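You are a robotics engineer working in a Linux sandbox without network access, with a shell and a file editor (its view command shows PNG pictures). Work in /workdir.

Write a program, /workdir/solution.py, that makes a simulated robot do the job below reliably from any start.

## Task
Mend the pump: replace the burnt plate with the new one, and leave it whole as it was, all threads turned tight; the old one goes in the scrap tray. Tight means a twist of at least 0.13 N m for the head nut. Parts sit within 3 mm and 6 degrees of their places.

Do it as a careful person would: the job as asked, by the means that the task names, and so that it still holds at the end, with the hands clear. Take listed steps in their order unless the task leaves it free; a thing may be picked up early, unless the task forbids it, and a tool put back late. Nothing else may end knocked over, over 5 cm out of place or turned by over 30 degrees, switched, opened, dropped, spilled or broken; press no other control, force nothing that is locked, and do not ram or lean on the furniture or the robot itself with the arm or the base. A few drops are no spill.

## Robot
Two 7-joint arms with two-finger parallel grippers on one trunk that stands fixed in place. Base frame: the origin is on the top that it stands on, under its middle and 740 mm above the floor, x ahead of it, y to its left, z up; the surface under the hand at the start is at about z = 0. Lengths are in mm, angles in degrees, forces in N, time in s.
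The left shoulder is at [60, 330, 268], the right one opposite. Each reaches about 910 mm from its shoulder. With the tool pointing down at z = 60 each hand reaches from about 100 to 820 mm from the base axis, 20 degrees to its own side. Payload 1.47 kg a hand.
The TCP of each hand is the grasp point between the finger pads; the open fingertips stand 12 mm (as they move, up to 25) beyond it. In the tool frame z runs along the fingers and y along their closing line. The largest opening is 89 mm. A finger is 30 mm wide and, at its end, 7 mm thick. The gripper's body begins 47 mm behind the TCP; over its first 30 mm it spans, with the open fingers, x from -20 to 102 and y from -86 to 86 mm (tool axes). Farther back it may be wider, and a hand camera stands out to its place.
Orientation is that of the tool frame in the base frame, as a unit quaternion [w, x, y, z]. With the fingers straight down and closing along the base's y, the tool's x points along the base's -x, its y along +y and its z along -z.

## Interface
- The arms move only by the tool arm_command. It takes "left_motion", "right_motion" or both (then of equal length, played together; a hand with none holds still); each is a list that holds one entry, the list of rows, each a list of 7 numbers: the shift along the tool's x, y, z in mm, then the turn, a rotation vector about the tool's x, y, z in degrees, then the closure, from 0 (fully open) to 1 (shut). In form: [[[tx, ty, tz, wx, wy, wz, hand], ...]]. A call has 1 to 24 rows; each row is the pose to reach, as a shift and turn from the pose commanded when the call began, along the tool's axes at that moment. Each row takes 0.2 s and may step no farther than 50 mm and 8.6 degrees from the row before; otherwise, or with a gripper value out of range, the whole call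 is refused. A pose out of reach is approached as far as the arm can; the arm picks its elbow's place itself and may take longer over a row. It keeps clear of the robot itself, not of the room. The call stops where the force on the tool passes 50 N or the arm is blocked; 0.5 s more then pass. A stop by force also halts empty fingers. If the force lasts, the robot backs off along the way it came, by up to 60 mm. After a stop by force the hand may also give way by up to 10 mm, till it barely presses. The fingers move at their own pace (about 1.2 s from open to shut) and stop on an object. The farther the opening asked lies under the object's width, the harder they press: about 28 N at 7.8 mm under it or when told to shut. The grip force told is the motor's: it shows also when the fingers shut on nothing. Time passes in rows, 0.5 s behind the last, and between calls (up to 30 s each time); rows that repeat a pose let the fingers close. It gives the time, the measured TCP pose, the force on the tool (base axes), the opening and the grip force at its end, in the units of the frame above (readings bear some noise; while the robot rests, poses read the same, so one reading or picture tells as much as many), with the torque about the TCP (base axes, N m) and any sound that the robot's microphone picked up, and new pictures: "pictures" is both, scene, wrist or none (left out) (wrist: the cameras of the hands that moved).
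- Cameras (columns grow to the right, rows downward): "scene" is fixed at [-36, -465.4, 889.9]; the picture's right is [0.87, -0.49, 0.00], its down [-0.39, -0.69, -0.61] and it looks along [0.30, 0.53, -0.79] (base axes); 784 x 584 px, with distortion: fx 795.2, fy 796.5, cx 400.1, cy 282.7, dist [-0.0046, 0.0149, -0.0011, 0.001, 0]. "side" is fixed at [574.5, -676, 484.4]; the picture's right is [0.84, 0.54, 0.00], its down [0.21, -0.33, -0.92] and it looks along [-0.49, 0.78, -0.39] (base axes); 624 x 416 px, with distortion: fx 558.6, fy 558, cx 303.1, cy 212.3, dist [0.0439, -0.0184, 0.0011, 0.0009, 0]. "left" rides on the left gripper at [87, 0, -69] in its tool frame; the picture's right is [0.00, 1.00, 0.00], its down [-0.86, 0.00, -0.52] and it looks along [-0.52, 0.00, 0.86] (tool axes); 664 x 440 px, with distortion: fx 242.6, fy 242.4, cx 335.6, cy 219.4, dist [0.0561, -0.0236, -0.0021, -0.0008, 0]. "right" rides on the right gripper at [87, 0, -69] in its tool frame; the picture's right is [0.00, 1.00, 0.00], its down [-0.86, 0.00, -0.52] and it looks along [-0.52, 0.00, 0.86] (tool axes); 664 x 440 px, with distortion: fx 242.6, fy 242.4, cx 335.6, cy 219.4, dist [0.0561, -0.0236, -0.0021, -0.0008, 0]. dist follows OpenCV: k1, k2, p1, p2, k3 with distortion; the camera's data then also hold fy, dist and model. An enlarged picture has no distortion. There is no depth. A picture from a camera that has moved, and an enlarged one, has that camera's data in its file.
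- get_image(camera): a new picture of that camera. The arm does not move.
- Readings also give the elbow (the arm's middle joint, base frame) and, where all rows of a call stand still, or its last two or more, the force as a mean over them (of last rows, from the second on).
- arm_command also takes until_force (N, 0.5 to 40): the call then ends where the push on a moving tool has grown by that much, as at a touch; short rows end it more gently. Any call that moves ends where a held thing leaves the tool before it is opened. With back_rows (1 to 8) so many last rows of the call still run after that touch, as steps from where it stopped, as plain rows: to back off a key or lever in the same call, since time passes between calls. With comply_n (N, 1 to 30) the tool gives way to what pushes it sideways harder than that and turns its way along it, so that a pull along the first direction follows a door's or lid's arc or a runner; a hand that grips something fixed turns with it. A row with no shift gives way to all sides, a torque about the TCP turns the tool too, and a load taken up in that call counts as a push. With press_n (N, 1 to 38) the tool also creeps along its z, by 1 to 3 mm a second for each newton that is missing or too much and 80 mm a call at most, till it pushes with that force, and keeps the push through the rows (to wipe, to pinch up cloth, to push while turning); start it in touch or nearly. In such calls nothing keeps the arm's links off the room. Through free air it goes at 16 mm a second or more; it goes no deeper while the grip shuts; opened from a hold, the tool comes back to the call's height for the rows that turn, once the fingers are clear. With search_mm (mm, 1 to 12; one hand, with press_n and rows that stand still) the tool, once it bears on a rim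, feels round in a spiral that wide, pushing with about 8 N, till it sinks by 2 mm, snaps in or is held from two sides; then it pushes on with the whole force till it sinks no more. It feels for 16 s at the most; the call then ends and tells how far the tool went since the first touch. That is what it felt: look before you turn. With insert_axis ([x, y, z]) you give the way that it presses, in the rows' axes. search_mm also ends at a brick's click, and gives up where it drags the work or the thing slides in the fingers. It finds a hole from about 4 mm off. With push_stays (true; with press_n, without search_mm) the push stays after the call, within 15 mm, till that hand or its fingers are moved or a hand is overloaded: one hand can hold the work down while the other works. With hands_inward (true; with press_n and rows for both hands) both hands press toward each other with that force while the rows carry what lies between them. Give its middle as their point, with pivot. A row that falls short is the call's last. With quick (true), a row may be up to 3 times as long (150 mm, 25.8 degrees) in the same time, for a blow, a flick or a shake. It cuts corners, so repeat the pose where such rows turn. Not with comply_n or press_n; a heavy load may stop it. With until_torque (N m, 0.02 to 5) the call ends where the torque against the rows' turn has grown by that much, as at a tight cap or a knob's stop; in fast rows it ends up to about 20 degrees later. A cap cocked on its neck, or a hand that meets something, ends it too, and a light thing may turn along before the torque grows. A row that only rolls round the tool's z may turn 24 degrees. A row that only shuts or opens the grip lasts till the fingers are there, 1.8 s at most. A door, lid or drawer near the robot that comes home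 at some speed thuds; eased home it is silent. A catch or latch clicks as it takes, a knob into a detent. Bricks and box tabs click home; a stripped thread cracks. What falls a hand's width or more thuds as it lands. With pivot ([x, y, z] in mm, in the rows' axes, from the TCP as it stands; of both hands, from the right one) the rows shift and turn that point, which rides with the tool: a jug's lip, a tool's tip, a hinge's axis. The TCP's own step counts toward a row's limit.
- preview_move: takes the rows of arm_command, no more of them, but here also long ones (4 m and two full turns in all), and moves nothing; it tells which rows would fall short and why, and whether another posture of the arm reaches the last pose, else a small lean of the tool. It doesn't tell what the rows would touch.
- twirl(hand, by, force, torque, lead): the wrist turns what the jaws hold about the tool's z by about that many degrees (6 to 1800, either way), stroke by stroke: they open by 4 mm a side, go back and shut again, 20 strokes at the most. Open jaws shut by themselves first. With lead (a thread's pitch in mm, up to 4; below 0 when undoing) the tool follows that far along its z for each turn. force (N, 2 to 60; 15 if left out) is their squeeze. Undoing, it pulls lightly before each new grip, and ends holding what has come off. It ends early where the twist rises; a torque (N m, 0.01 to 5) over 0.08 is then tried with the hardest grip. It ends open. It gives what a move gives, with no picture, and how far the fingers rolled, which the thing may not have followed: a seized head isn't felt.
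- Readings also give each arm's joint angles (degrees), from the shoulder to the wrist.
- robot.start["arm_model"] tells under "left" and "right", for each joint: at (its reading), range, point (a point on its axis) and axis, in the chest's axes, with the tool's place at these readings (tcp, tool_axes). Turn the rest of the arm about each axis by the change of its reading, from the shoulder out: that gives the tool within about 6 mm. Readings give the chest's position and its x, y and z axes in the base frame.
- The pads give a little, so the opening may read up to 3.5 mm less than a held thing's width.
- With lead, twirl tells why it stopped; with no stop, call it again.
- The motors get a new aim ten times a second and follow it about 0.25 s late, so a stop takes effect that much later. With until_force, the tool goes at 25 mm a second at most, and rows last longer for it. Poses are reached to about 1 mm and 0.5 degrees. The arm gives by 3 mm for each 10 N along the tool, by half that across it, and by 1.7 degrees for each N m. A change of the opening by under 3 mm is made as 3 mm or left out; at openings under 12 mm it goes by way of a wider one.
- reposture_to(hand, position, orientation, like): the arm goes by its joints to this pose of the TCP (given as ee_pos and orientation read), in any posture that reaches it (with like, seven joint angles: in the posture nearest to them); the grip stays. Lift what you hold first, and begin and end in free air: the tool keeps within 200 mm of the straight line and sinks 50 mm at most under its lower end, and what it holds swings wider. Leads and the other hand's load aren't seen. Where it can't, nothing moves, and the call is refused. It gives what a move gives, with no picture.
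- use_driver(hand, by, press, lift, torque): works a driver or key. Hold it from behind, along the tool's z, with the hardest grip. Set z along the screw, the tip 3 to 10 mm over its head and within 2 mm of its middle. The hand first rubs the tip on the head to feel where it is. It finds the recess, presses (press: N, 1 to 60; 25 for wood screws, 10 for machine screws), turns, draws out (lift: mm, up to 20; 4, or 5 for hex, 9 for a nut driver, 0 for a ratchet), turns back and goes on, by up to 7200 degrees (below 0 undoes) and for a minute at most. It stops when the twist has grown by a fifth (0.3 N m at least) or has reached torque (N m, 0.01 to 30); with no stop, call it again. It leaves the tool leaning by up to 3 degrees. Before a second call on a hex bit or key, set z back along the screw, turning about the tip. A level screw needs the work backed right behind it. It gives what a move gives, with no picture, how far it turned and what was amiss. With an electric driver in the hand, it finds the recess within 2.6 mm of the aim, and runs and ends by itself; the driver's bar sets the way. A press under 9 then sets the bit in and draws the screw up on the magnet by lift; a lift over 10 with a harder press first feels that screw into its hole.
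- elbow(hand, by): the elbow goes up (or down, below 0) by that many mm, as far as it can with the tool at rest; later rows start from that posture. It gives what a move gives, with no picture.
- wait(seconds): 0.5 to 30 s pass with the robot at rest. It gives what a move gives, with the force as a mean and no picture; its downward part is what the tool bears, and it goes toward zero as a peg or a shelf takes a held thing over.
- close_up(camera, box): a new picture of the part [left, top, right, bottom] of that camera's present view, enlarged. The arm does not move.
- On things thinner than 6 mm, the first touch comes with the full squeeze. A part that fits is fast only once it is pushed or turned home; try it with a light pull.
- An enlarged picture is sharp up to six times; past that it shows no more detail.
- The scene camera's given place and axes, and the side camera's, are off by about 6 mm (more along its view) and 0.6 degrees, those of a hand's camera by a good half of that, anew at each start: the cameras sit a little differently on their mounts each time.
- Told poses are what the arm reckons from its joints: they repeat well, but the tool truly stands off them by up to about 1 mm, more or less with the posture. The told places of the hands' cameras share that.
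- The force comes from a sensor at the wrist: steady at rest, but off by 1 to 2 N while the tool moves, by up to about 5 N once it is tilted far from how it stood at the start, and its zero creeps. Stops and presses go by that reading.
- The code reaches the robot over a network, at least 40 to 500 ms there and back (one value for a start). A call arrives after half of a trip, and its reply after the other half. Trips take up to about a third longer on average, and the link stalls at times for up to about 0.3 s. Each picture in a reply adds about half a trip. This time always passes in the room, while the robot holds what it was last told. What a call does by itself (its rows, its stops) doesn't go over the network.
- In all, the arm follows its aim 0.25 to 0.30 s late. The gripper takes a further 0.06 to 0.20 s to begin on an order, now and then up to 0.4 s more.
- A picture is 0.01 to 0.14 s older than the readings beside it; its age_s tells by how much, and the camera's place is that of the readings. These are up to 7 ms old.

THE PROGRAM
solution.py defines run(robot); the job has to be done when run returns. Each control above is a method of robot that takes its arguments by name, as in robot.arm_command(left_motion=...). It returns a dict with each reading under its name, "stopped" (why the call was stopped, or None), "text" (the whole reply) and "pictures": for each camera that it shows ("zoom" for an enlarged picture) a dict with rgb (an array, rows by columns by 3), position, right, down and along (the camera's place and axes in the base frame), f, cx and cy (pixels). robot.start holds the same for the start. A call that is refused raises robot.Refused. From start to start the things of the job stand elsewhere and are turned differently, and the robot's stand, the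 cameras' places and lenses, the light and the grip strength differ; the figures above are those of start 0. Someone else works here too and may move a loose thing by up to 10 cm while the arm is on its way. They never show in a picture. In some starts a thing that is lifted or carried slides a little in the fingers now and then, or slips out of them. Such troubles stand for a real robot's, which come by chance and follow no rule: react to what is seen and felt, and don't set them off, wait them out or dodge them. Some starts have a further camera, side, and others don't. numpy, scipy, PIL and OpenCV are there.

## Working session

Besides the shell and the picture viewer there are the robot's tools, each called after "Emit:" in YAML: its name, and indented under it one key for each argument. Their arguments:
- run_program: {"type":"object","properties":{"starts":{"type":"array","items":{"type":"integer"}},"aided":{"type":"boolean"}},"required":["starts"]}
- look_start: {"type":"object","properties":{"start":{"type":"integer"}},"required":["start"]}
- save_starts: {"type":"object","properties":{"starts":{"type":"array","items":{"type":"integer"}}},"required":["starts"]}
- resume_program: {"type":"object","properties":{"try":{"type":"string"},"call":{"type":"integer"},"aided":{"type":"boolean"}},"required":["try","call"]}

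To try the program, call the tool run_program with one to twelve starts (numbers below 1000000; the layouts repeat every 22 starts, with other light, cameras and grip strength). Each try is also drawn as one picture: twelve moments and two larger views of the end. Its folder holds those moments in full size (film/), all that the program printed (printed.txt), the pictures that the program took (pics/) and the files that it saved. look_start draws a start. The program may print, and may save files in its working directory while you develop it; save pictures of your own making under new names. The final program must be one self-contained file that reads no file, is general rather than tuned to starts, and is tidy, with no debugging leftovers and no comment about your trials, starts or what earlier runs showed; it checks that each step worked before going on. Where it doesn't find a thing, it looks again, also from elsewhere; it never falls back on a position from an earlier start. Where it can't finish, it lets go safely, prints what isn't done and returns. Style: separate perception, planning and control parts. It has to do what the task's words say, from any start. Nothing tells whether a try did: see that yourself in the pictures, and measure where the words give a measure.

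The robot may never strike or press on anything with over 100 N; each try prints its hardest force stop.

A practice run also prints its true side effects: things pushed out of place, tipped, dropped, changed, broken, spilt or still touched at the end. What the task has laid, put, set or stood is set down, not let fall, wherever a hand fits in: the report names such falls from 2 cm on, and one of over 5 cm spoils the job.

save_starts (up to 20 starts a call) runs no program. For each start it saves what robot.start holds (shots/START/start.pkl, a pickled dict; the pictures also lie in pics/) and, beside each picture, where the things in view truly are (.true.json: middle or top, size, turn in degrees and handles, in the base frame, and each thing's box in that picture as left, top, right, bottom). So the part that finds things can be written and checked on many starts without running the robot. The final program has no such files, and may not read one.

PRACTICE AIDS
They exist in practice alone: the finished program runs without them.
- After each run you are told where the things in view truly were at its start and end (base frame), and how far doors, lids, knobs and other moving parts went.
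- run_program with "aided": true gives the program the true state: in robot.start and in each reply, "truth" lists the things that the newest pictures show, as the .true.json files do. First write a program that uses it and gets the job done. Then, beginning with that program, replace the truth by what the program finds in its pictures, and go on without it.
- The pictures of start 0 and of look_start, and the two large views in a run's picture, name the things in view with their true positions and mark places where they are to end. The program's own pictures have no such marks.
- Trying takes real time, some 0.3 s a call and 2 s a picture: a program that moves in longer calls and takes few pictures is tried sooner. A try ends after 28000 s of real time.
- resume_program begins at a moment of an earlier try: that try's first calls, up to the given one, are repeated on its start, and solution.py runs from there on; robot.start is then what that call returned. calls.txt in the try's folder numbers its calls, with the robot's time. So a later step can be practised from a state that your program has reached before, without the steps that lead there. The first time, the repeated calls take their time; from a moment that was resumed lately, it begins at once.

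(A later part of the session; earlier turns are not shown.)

```bash
cd /workdir; mkdir -p tools view; cat > tools/summ.py <<'E'
import json,pickle,glob,numpy as np
from PIL import Image
for i in range(40):
    s=pickle.load(open(f'shots/{i}/start.pkl','rb'))
    T={}
    for f in glob.glob(f'shots/{i}/pics/*.true.json'):
        for t in json.load(open(f))['things']:
            T[(t['name'],tuple(t.get('centre',t.get('top'))))]=t
    print('==',i,s['left_ee_pos'],s['right_ee_pos'],s['left_orientation'],s['right_orientation'],'cam',s['pictures']['scene']['position'],list(s['pictures']))
    if i<24:
      for k,t in sorted(T.items()):
        if 'nut' in k[0] and i>3: continue
        print('   ',k[0],k[1],t['size'],t['yaw'],t.get('tilt'))
E
python3 tools/summ.py
python3 - <<'E'
from PIL import Image
for n,(a,b) in enumerate([(0,6),(6,12),(12,18),(18,24)]):
    W=Image.new('RGB',(784*3,584*2))
    for j,i in enumerate(range(a,b)):
        W.paste(Image.open(f'/workdir/shots/{i}/pics/000_scene.png'),((j%3)*784,(j//3)*584))
    W.resize((1960,973)).save(f'/workdir/view/sc{n}.png')
E
```

```text
== 0 [382.7, 84.1, 382.1] [389.1, -250.3, 351.2] [0.0, 0.0, 1.0, 0.0] [0.0, 0.0, 1.0, 0.0] cam [ -36.  -465.4  889.9] ['scene', 'right', 'left', 'side']
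    burnt plate (200.0, -70.0, 85.0) [119.0, 91.0, 10.0] -90.0 0
    finned cylinder head (200.0, -70.0, 106.0) [130.0, 91.0, 32.0] -90.0 0
    head nut (167.0, -117.0, 133.0) [21.0, 21.0, 15.0] -90.0 0
    head nut (167.0, -23.0, 133.0) [21.0, 21.0, 15.0] -90.0 0
    head nut (233.0, -117.0, 133.0) [21.0, 21.0, 15.0] -90.0 0
    head nut (233.0, -23.0, 133.0) [21.0, 21.0, 15.0] -90.0 0
    new plate (184.0, -221.0, 5.0) [119.0, 91.0, 10.0] -135.0 0
    pump leaflet (468.0, 98.0, 133.0) [420.0, 193.0, 265.0] -78.0 0
    red air shroud (200.0, -70.0, 133.0) [119.0, 91.0, 22.0] -90.0 0
    scrap (213.0, 283.0, 4.0) [164.0, 129.0] -104.0 None
== 1 [315.8, -53.8, 389.0] [68.1, -730.6, 369.3] [0.0, 0.0, 1.0, 0.0] [0.0, 0.0, 1.0, 0.0] cam [  541.  -1117.6  1103.2] ['scene', 'right', 'left', 'side']
    black end cap (162.0, 93.0, 23.0) [21.0, 20.0, 26.0] -90.0 0
    bronze silencer (162.0, 39.0, 36.0) [21.0, 20.0, 51.0] -90.0 0
    burnt plate (200.0, -470.0, 85.0) [119.0, 91.0, 10.0] -90.0 0
    finned cylinder head (200.0, -470.0, 106.0) [130.0, 91.0, 32.0] -90.0 0
    head nut (167.0, -517.0, 133.0) [21.0, 21.0, 15.0] -90.0 0
    head nut (167.0, -423.0, 133.0) [21.0, 21.0, 15.0] -90.0 0
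    head nut (233.0, -517.0, 133.0) [21.0, 21.0, 15.0] -90.0 0
    head nut (233.0, -423.0, 133.0) [21.0, 21.0, 15.0] -90.0 0
    new plate (104.0, -653.0, 5.0) [119.0, 91.0, 10.0] -36.0 0
    push-in coupler (272.0, 93.0, 40.0) [21.0, 20.0, 60.0] -90.0 0
    push-in coupler (272.0, 147.0, 40.0) [21.0, 20.0, 60.0] -90.0 0
    push-in gauge (217.0, 39.0, 32.0) [42.0, 42.0, 44.0] -90.0 0
    red air shroud (200.0, -470.0, 133.0) [119.0, 91.0, 22.0] -90.0 0
    red-handled valve (265.0, 39.0, 38.0) [21.0, 33.0, 56.0] -90.0 0
    scrap (170.0, -162.0, 4.0) [164.0, 129.0] -80.0 None
    white flow valve (211.0, 93.0, 35.0) [21.0, 32.0, 50.0] -90.0 0
== 2 [318.5, -38.5, 406.5] [68.2, -730.4, 324.8] [0.0, 0.0, 1.0, 0.0] [0.0, 0.0, 1.0, -0.001] cam [ 469.1 -789.   941.8] ['scene', 'right', 'left', 'side']
    black end cap (212.0, 143.0, 23.0) [21.0, 20.0, 26.0] -90.0 0
    bronze silencer (212.0, 89.0, 36.0) [21.0, 20.0, 51.0] -90.0 0
    burnt plate (250.0, -420.0, 85.0) [119.0, 91.0, 10.0] -90.0 0
    finned cylinder head (250.0, -420.0, 106.0) [130.0, 91.0, 32.0] -90.0 0
    head nut (217.0, -467.0, 133.0) [21.0, 21.0, 15.0] -90.0 0
    head nut (217.0, -373.0, 133.0) [21.0, 21.0, 15.0] -90.0 0
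    head nut (283.0, -467.0, 133.0) [21.0, 21.0, 15.0] -90.0 0
    head nut (283.0, -373.0, 133.0) [21.0, 21.0, 15.0] -90.0 0
    new plate (138.0, -533.0, 5.0) [119.0, 91.0, 10.0] -85.0 0
    pump leaflet (508.0, -235.0, 133.0) [420.0, 193.0, 265.0] -93.0 0
    push-in coupler (322.0, 143.0, 40.0) [21.0, 20.0, 60.0] -90.0 0
    push-in gauge (267.0, 89.0, 32.0) [42.0, 42.0, 44.0] -90.0 0
    red air shroud (250.0, -420.0, 133.0) [119.0, 91.0, 22.0] -90.0 0
    red-handled valve (316.0, 89.0, 38.0) [21.0, 33.0, 56.0] -90.0 0
    scrap (191.0, -170.0, 4.0) [164.0, 129.0] -57.0 None
    white flow valve (261.0, 143.0, 35.0) [21.0, 32.0, 50.0] -90.0 0
== 3 [318.8, -34.8, 393.8] [393.5, -442.2, 416.5] [0.0, 0.0, 1.0, 0.0] [0.0, 0.0, 1.0, 0.0] cam [-173.2  284.1  823.7] ['scene', 'right', 'left', 'side']
    burnt plate (250.0, -220.0, 85.0) [119.0, 91.0, 10.0] -90.0 0
    finned cylinder head (250.0, -220.0, 106.0) [130.0, 91.0, 32.0] -90.0 0
    head nut (217.0, -267.0, 133.0) [21.0, 21.0, 15.0] -90.0 0
    head nut (217.0, -173.0, 133.0) [21.0, 21.0, 15.0] -90.0 0
    head nut (283.0, -267.0, 133.0) [21.0, 21.0, 15.0] -90.0 0
    head nut (283.0, -173.0, 133.0) [21.0, 21.0, 15.0] -90.0 0
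    new plate (264.0, -390.0, 5.0) [119.0, 91.0, 10.0] -151.0 0
    pump leaflet (525.0, -23.0, 133.0) [420.0, 193.0, 265.0] -71.0 0
    red air shroud (250.0, -220.0, 133.0) [119.0, 91.0, 22.0] -90.0 0
    scrap (138.0, 45.0, 4.0) [164.0, 129.0] -85.0 None
    scrap tray (138.0, 45.0, 11.0) [170.0, 135.0, 22.0] -85.0 0
== 4 [463.2, -8.7, 338.1] [68.6, -730.6, 379.7] [0.0, 0.0, 1.0, 0.002] [0.0, 0.0, 1.0, 0.0] cam [ 407.5 -951.4  906.2] ['scene', 'right', 'left', 'side']
    bronze silencer (162.0, 39.0, 36.0) [21.0, 20.0, 51.0] -90.0 0
    burnt plate (200.0, -470.0, 85.0) [119.0, 91.0, 10.0] -90.0 0
    finned cylinder head (200.0, -470.0, 106.0) [130.0, 91.0, 32.0] -90.0 0
    new plate (173.0, -682.0, 5.0) [119.0, 91.0, 10.0] -101.0 0
    push-in coupler (272.0, 93.0, 40.0) [21.0, 20.0, 60.0] -90.0 0
    push-in coupler (272.0, 147.0, 40.0) [21.0, 20.0, 60.0] -90.0 0
    push-in gauge (217.0, 39.0, 32.0) [42.0, 42.0, 44.0] -90.0 0
    red air shroud (200.0, -470.0, 133.0) [119.0, 91.0, 22.0] -90.0 0
    red-handled valve (265.0, 39.0, 38.0) [21.0, 33.0, 56.0] -90.0 0
    red-handled valve (265.0, 201.0, 38.0) [21.0, 33.0, 56.0] -90.0 0
    scrap (169.0, -179.0, 4.0) [164.0, 129.0] -93.0 None
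    white flow valve (211.0, 93.0, 35.0) [21.0, 32.0, 50.0] -90.0 0
== 5 [314.6, -59.7, 393.2] [388.7, -428.7, 383.2] [0.0, -0.001, 1.0, 0.0] [0.0, 0.0, 1.0, 0.0] cam [-415.6  353.9  728.4] ['scene', 'right', 'left', 'side']
    burnt plate (250.0, -220.0, 85.0) [119.0, 91.0, 10.0] -90.0 0
    finned cylinder head (250.0, -220.0, 106.0) [130.0, 91.0, 32.0] -90.0 0
    new plate (218.0, -72.0, 5.0) [119.0, 91.0, 10.0] -103.0 0
    pump leaflet (586.0, -259.0, 133.0) [420.0, 193.0, 265.0] -77.0 0
    red air shroud (250.0, -220.0, 133.0) [119.0, 91.0, 22.0] -90.0 0
    scrap (157.0, 134.0, 4.0) [164.0, 129.0] -66.0 None
== 6 [385.1, 68.0, 346.9] [276.3, -277.1, 421.5] [0.0, 0.001, 1.0, 0.0] [0.0, 0.001, 1.0, 0.002] cam [-130.6 -452.1  882. ] ['scene', 'right', 'left', 'side']
    burnt plate (200.0, -70.0, 85.0) [119.0, 91.0, 10.0] -90.0 0
    finned cylinder head (200.0, -70.0, 106.0) [130.0, 91.0, 32.0] -90.0 0
    new plate (101.0, -196.0, 5.0) [119.0, 91.0, 10.0] 127.0 0
    pump leaflet (573.0, -24.0, 133.0) [420.0, 193.0, 265.0] -91.0 0
    red air shroud (200.0, -70.0, 133.0) [119.0, 91.0, 22.0] -90.0 0
    scrap (83.0, 155.0, 4.0) [164.0, 129.0] -101.0 None
== 7 [316.4, -51.2, 370.1] [68.3, -730.3, 324.3] [0.0, -0.001, 1.0, 0.0] [0.0, 0.0, 1.0, 0.0] cam [  491.8 -1046.8   738.7] ['scene', 'right', 'left', 'side']
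    bronze silencer (162.0, 39.0, 36.0) [21.0, 20.0, 51.0] -90.0 0
    burnt plate (200.0, -470.0, 85.0) [119.0, 91.0, 10.0] -90.0 0
    finned cylinder head (200.0, -470.0, 106.0) [130.0, 91.0, 32.0] -90.0 0
    new plate (321.0, -645.0, 5.0) [119.0, 91.0, 10.0] 104.0 0
    pump leaflet (521.0, -257.0, 133.0) [420.0, 193.0, 265.0] -106.0 0
    push-in coupler (272.0, 93.0, 40.0) [21.0, 20.0, 60.0] -90.0 0
    push-in coupler (272.0, 147.0, 40.0) [21.0, 20.0, 60.0] -90.0 0
    push-in gauge (217.0, 39.0, 32.0) [42.0, 42.0, 44.0] -90.0 0
    red air shroud (200.0, -470.0, 133.0) [119.0, 91.0, 22.0] -90.0 0
    red-handled valve (265.0, 39.0, 38.0) [21.0, 33.0, 56.0] -90.0 0
    scrap (182.0, -203.0, 4.0) [164.0, 129.0] -89.0 None
    white flow valve (211.0, 93.0, 35.0) [21.0, 32.0, 50.0] -90.0 0
== 8 [319.2, -30.9, 389.3] [434.3, -450.6, 382.5] [0.0, 0.0, 1.0, 0.0] [-0.001, 0.0, 1.0, 0.001] cam [651.  273.3 900.8] ['scene', 'right', 'left', 'side']
    burnt plate (200.0, -170.0, 85.0) [119.0, 91.0, 10.0] -90.0 0
    finned cylinder head (200.0, -170.0, 106.0) [130.0, 91.0, 32.0] -90.0 0
    new plate (344.0, -382.0, 5.0) [119.0, 91.0, 10.0] -114.0 0
    pump leaflet (553.0, -190.0, 133.0) [420.0, 193.0, 265.0] -90.0 0
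    red air shroud (200.0, -170.0, 133.0) [119.0, 91.0, 22.0] -90.0 0
    scrap (150.0, 159.0, 4.0) [164.0, 129.0] -106.0 None
== 9 [385.3, -70.1, 363.4] [429.8, -445.7, 406.1] [0.0, 0.0, 1.0, 0.0] [0.0, 0.001, 1.0, 0.0] cam [ 217.6 -761.4  821. ] ['scene', 'right', 'left', 'side']
    burnt plate (250.0, -220.0, 85.0) [119.0, 91.0, 10.0] -90.0 0
    finned cylinder head (250.0, -220.0, 106.0) [130.0, 91.0, 32.0] -90.0 0
    new plate (342.0, -138.0, 5.0) [119.0, 91.0, 10.0] -53.0 0
    pump leaflet (572.0, -57.0, 133.0) [420.0, 193.0, 265.0] -79.0 0
    red air shroud (250.0, -220.0, 133.0) [119.0, 91.0, 22.0] -90.0 0
    scrap (165.0, 139.0, 4.0) [164.0, 129.0] -119.0 None
== 10 [461.7, -29.7, 351.4] [330.5, -369.5, 375.6] [0.0, 0.0, 1.0, -0.001] [0.001, 0.002, 1.0, 0.001] cam [ 601.6 -558.7  835.4] ['scene', 'right', 'left', 'side']
    burnt plate (250.0, -220.0, 85.0) [119.0, 91.0, 10.0] -90.0 0
    finned cylinder head (250.0, -220.0, 106.0) [130.0, 91.0, 32.0] -90.0 0
    new plate (197.0, -367.0, 5.0) [119.0, 91.0, 10.0] 64.0 0
    pump leaflet (546.0, -66.0, 133.0) [420.0, 193.0, 265.0] -103.0 0
    red air shroud (250.0, -220.0, 133.0) [119.0, 91.0, 22.0] -90.0 0
    scrap (228.0, 115.0, 4.0) [164.0, 129.0] -113.0 None
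    scrap tray (228.0, 115.0, 11.0) [170.0, 135.0, 22.0] -113.0 0
== 11 [387.8, -56.5, 332.3] [394.8, -448.9, 321.5] [0.0, 0.0, 1.0, 0.0] [0.0, 0.0, 1.0, 0.0] cam [ 287.4 -920.5  688.9] ['scene', 'right', 'left', 'side']
    burnt plate (250.0, -270.0, 85.0) [119.0, 91.0, 10.0] -90.0 0
    finned cylinder head (250.0, -270.0, 106.0) [130.0, 91.0, 32.0] -90.0 0
    new plate (258.0, -471.0, 5.0) [119.0, 91.0, 10.0] 38.0 0
    pump leaflet (507.0, -66.0, 133.0) [420.0, 193.0, 265.0] -107.0 0
    push-in gauge (267.0, 239.0, 32.0) [42.0, 42.0, 44.0] -90.0 0
    red air shroud (250.0, -270.0, 133.0) [119.0, 91.0, 22.0] -90.0 0
    red-handled valve (315.0, 239.0, 38.0) [21.0, 33.0, 56.0] -90.0 0
    scrap (207.0, 92.0, 4.0) [164.0, 129.0] -125.0 None
    scrap tray (207.0, 92.0, 11.0) [170.0, 135.0, 22.0] -125.0 0
== 12 [391.5, -15.0, 381.7] [337.1, -316.7, 345.2] [0.0, 0.0, 1.0, 0.0] [0.001, 0.001, 1.0, 0.002] cam [-137.8 -422.4  841.8] ['scene', 'right', 'left', 'side']
    burnt plate (200.0, -120.0, 85.0) [119.0, 91.0, 10.0] -90.0 0
    finned cylinder head (200.0, -120.0, 106.0) [130.0, 91.0, 32.0] -90.0 0
    new plate (318.0, -212.0, 5.0) [119.0, 91.0, 10.0] 82.0 0
    pump leaflet (538.0, -69.0, 133.0) [420.0, 193.0, 265.0] -97.0 0
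    red air shroud (200.0, -120.0, 133.0) [119.0, 91.0, 22.0] -90.0 0
    scrap (171.0, 144.0, 4.0) [164.0, 129.0] -92.0 None
== 13 [315.8, -55.8, 409.3] [371.5, -521.9, 359.5] [0.0, -0.001, 1.0, 0.0] [0.0, 0.0, 1.0, 0.0] cam [571.1 351.1 774.3] ['scene', 'right', 'left', 'side']
    burnt plate (250.0, -220.0, 85.0) [119.0, 91.0, 10.0] -90.0 0
    finned cylinder head (250.0, -220.0, 106.0) [130.0, 91.0, 32.0] -90.0 0
    new plate (368.0, -191.0, 5.0) [119.0, 91.0, 10.0] -58.0 0
    pump leaflet (573.0, -77.0, 133.0) [420.0, 193.0, 265.0] -88.0 0
    red air shroud (250.0, -220.0, 133.0) [119.0, 91.0, 22.0] -90.0 0
    scrap (167.0, 55.0, 4.0) [164.0, 129.0] -106.0 None
    scrap tray (167.0, 55.0, 11.0) [170.0, 135.0, 22.0] -106.0 0
== 14 [390.6, -28.7, 321.6] [378.5, -446.4, 350.9] [0.0, 0.0, 1.0, 0.0] [0.0, 0.001, 1.0, 0.0] cam [-247.   350.5  783.3] ['scene', 'right', 'left', 'side']
    burnt plate (200.0, -170.0, 85.0) [119.0, 91.0, 10.0] -90.0 0
    finned cylinder head (200.0, -170.0, 106.0) [130.0, 91.0, 32.0] -90.0 0
    new plate (269.0, -348.0, 5.0) [119.0, 91.0, 10.0] 173.0 0
    pump leaflet (491.0, -39.0, 133.0) [420.0, 193.0, 265.0] -91.0 0
    red air shroud (200.0, -170.0, 133.0) [119.0, 91.0, 22.0] -90.0 0
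    scrap (201.0, 109.0, 4.0) [164.0, 129.0] -92.0 None
    scrap tray (201.0, 109.0, 11.0) [170.0, 135.0, 22.0] -92.0 0
== 15 [462.4, 23.1, 380.0] [331.4, -210.0, 364.5] [0.0, 0.0, 1.0, 0.0] [0.0, 0.002, 1.0, -0.001] cam [ -96.7 -476.   832. ] ['scene', 'right', 'left', 'side']
    burnt plate (200.0, -70.0, 85.0) [119.0, 91.0, 10.0] -90.0 0
    finned cylinder head (200.0, -70.0, 106.0) [130.0, 91.0, 32.0] -90.0 0
    new plate (338.0, -218.0, 5.0) [119.0, 91.0, 10.0] -2.0 0
    pump leaflet (559.0, 41.0, 133.0) [420.0, 193.0, 265.0] -94.0 0
    red air shroud (200.0, -70.0, 133.0) [119.0, 91.0, 22.0] -90.0 0
    scrap (217.0, 152.0, 4.0) [164.0, 129.0] -92.0 None
== 16 [391.0, -18.7, 423.4] [344.6, -365.4, 371.8] [0.0, 0.0, 1.0, 0.0] [0.001, 0.0, 1.0, 0.0] cam [734.2 302.5 758. ] ['scene', 'right', 'left', 'side']
    burnt plate (250.0, -220.0, 85.0) [119.0, 91.0, 10.0] -90.0 0
    finned cylinder head (250.0, -220.0, 106.0) [130.0, 91.0, 32.0] -90.0 0
    new plate (372.0, -429.0, 5.0) [119.0, 91.0, 10.0] 137.0 0
    pump leaflet (590.0, -156.0, 133.0) [420.0, 193.0, 265.0] -87.0 0
    red air shroud (250.0, -220.0, 133.0) [119.0, 91.0, 22.0] -90.0 0
    scrap (129.0, 142.0, 4.0) [164.0, 129.0] -97.0 None
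== 17 [386.7, 61.4, 338.6] [354.4, -296.7, 330.3] [0.0, 0.001, 1.0, 0.0] [0.0, 0.001, 1.0, 0.002] cam [ -79.3 -615.2  796.3] ['scene', 'right', 'left', 'side']
    burnt plate (200.0, -70.0, 85.0) [119.0, 91.0, 10.0] -90.0 0
    finned cylinder head (200.0, -70.0, 106.0) [130.0, 91.0, 32.0] -90.0 0
    new plate (270.0, -287.0, 5.0) [119.0, 91.0, 10.0] -31.0 0
    pump leaflet (504.0, -22.0, 133.0) [420.0, 193.0, 265.0] -94.0 0
    red air shroud (200.0, -70.0, 133.0) [119.0, 91.0, 22.0] -90.0 0
    scrap (230.0, 232.0, 4.0) [164.0, 129.0] -71.0 None
    scrap tray (230.0, 232.0, 11.0) [170.0, 135.0, 22.0] -71.0 0
== 18 [383.7, 79.1, 398.3] [395.0, -240.8, 334.0] [0.0, 0.0, 1.0, 0.0] [0.0, 0.001, 1.0, 0.0] cam [-232.4 -388.8  858.5] ['scene', 'right', 'left', 'side']
    burnt plate (200.0, -70.0, 85.0) [119.0, 91.0, 10.0] -90.0 0
    finned cylinder head (200.0, -70.0, 106.0) [130.0, 91.0, 32.0] -90.0 0
    new plate (113.0, -213.0, 5.0) [119.0, 91.0, 10.0] -176.0 0
    pump leaflet (571.0, -38.0, 133.0) [420.0, 193.0, 265.0] -89.0 0
    red air shroud (200.0, -70.0, 133.0) [119.0, 91.0, 22.0] -90.0 0
    scrap (258.0, 245.0, 4.0) [164.0, 129.0] -116.0 None
    scrap tray (258.0, 245.0, 11.0) [170.0, 135.0, 22.0] -116.0 0
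== 19 [391.3, -12.5, 417.0] [412.4, -486.4, 331.9] [0.0, 0.0, 1.0, 0.0] [0.0, 0.0, 1.0, 0.0] cam [ 304.3 -847.2  727. ] ['scene', 'right', 'left', 'side']
    burnt plate (250.0, -220.0, 85.0) [119.0, 91.0, 10.0] -90.0 0
    finned cylinder head (250.0, -220.0, 106.0) [130.0, 91.0, 32.0] -90.0 0
    new plate (272.0, -396.0, 5.0) [119.0, 91.0, 10.0] 25.0 0
    pump leaflet (524.0, -110.0, 133.0) [420.0, 193.0, 265.0] -90.0 0
    red air shroud (250.0, -220.0, 133.0) [119.0, 91.0, 22.0] -90.0 0
    scrap (173.0, 144.0, 4.0) [164.0, 129.0] -127.0 None
== 20 [318.5, -30.3, 388.7] [398.6, -497.9, 326.9] [0.0, 0.001, 1.0, 0.0] [0.0, 0.0, 1.0, 0.0] cam [600.  333.5 866.7] ['scene', 'right', 'left', 'side']
    burnt plate (250.0, -220.0, 85.0) [119.0, 91.0, 10.0] -90.0 0
    finned cylinder head (250.0, -220.0, 106.0) [130.0, 91.0, 32.0] -90.0 0
    new plate (270.0, -376.0, 5.0) [119.0, 91.0, 10.0] 50.0 0
    pump leaflet (545.0, -81.0, 133.0) [420.0, 193.0, 265.0] -105.0 0
    red air shroud (250.0, -220.0, 133.0) [119.0, 91.0, 22.0] -90.0 0
    scrap (299.0, 127.0, 4.0) [164.0, 129.0] -89.0 None
    scrap tray (299.0, 127.0, 11.0) [170.0, 135.0, 22.0] -89.0 0
== 21 [314.7, -61.3, 418.4] [378.4, -464.3, 423.1] [0.0, 0.0, 1.0, 0.0] [0.0, 0.0, 1.0, 0.0] cam [-373.4  347.7  802.8] ['scene', 'right', 'left', 'side']
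    burnt plate (200.0, -220.0, 85.0) [119.0, 91.0, 10.0] -90.0 0
    finned cylinder head (200.0, -220.0, 106.0) [130.0, 91.0, 32.0] -90.0 0
    new plate (79.0, -189.0, 5.0) [119.0, 91.0, 10.0] 48.0 0
    pump leaflet (528.0, -222.0, 133.0) [420.0, 193.0, 265.0] -81.0 0
    red air shroud (200.0, -220.0, 133.0) [119.0, 91.0, 22.0] -90.0 0
    scrap (251.0, 125.0, 4.0) [164.0, 129.0] -70.0 None
== 22 [317.7, 41.5, 401.6] [366.4, -282.6, 382.3] [0.0, 0.0, 1.0, 0.0] [0.0, 0.0, 1.0, 0.0] cam [-149.4 -527.7  782. ] ['scene', 'right', 'left', 'side']
    burnt plate (200.0, -70.0, 85.0) [119.0, 91.0, 10.0] -90.0 0
    finned cylinder head (200.0, -70.0, 106.0) [130.0, 91.0, 32.0] -90.0 0
    new plate (184.0, -221.0, 5.0) [119.0, 91.0, 10.0] -135.0 0
    pump leaflet (468.0, 98.0, 133.0) [420.0, 193.0, 265.0] -78.0 0
    red air shroud (200.0, -70.0, 133.0) [119.0, 91.0, 22.0] -90.0 0
    scrap (213.0, 283.0, 4.0) [164.0, 129.0] -104.0 None
== 23 [317.7, -40.0, 385.5] [67.9, -730.4, 345.9] [0.0, 0.001, 1.0, 0.0] [0.0, 0.0, 1.0, 0.0] cam [ 552.1 -840.4  832.1] ['scene', 'right', 'left', 'side']
    black end cap (162.0, 93.0, 23.0) [21.0, 20.0, 26.0] -90.0 0
    bronze silencer (162.0, 39.0, 36.0) [21.0, 20.0, 51.0] -90.0 0
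    burnt plate (200.0, -470.0, 85.0) [119.0, 91.0, 10.0] -90.0 0
    finned cylinder head (200.0, -470.0, 106.0) [130.0, 91.0, 32.0] -90.0 0
    new plate (104.0, -653.0, 5.0) [119.0, 91.0, 10.0] -36.0 0
    push-in coupler (272.0, 93.0, 40.0) [21.0, 20.0, 60.0] -90.0 0
    push-in coupler (272.0, 147.0, 40.0) [21.0, 20.0, 60.0] -90.0 0
    push-in gauge (217.0, 39.0, 32.0) [42.0, 42.0, 44.0] -90.0 0
    red air shroud (200.0, -470.0, 133.0) [119.0, 91.0, 22.0] -90.0 0
    red-handled valve (266.0, 39.0, 38.0) [21.0, 33.0, 56.0] -90.0 0
    scrap (170.0, -162.0, 4.0) [164.0, 129.0] -80.0 None
    white flow valve (211.0, 93.0, 35.0) [21.0, 32.0, 50.0] -90.0 0
== 24 [389.6, -37.9, 298.6] [68.2, -730.6, 427.2] [-0.001, -0.001, 1.0, 0.0] [0.0, 0.0, 1.0, 0.0] cam [-290.9 -917.7  770.7] ['scene', 'right', 'left', 'side']
== 25 [391.3, -8.6, 394.7] [186.8, -709.2, 352.7] [0.0, 0.0, 1.0, 0.0] [0.0, -0.001, 1.0, 0.002] cam [-244.4  331.   742.8] ['scene', 'right', 'left', 'side']
== 26 [462.6, -8.4, 362.8] [68.1, -730.7, 320.8] [0.0, 0.0, 1.0, 0.0] [0.0, 0.0, 1.0, -0.001] cam [ 447.2 -991.5  865.7] ['scene', 'right', 'left', 'side']
== 27 [389.8, -33.9, 299.6] [312.6, -485.4, 392.8] [0.0, 0.0, 1.0, 0.0] [0.0, -0.001, 1.0, -0.003] cam [-352.3  413.5  680.6] ['scene', 'right', 'left', 'side']
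== 28 [390.6, 24.5, 403.0] [340.5, -313.6, 408.8] [0.0, 0.001, 1.0, 0.0] [0.001, 0.0, 1.0, 0.001] cam [-115.7 -513.4  862.2] ['scene', 'right', 'left', 'side']
== 29 [319.8, -20.7, 427.5] [68.3, -730.4, 400.9] [-0.001, 0.0, 1.0, 0.001] [-0.001, 0.0, 1.0, 0.001] cam [-593.8 -988.5  917.5] ['scene', 'right', 'left', 'side']
== 30 [391.2, -27.5, 398.1] [389.5, -445.8, 385.4] [0.0, -0.001, 1.0, 0.0] [0.0, 0.0, 1.0, 0.0] cam [-309.9  460.9  699.1] ['scene', 'right', 'left', 'side']
== 31 [462.3, -23.6, 335.6] [317.4, -401.8, 383.8] [0.0, 0.0, 1.0, 0.0] [0.0, 0.001, 1.0, 0.001] cam [-179.3  285.2  864.4] ['scene', 'right', 'left', 'side']
== 32 [391.8, -3.8, 396.2] [380.1, -462.3, 407.5] [0.001, -0.001, 1.0, 0.0] [0.001, -0.001, 1.0, -0.001] cam [  24.8 -856.4 1168.8] ['scene', 'right', 'left', 'side']
== 33 [390.4, -33.1, 299.3] [436.1, -503.8, 394.4] [0.0, 0.0, 1.0, 0.0] [0.001, 0.0, 1.0, 0.0] cam [ 106.7 -753.8  880.8] ['scene', 'right', 'left', 'side']
== 34 [319.5, 25.6, 395.4] [415.5, -487.4, 335.7] [0.0, 0.0, 1.0, 0.0] [0.0, 0.0, 1.0, 0.0] cam [493.2 455.9 808.8] ['scene', 'right', 'left', 'side']
== 35 [315.5, -55.9, 378.6] [425.9, -453.4, 404.4] [0.0, 0.0, 1.0, 0.0] [0.001, 0.0, 1.0, 0.0] cam [-269.4  323.4  773.3] ['scene', 'right', 'left', 'side']
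== 36 [318.5, -39.0, 408.7] [351.3, -535.8, 380.8] [0.0, 0.0, 1.0, 0.0] [0.0, 0.001, 1.0, 0.0] cam [-91.6 323.5 901.9] ['scene', 'right', 'left', 'side']
== 37 [388.8, 44.6, 322.0] [332.0, -207.9, 427.4] [0.0, 0.001, 1.0, 0.0] [0.0, 0.0, 1.0, 0.001] cam [-193.8 -421.9  813.6] ['scene', 'right', 'left', 'side']
== 38 [390.1, -38.8, 299.5] [354.4, -374.0, 391.8] [0.001, 0.0, 1.0, -0.001] [0.001, 0.0, 1.0, 0.0] cam [-161.2 -927.8  385.3] ['scene', 'right', 'left', 'side']
== 39 [387.8, 53.1, 319.8] [380.7, -263.2, 342.9] [0.0, 0.001, 1.0, 0.0] [0.001, 0.001, 1.0, 0.0] cam [-303.  -477.7  778.1] ['scene', 'right', 'left', 'side']
```

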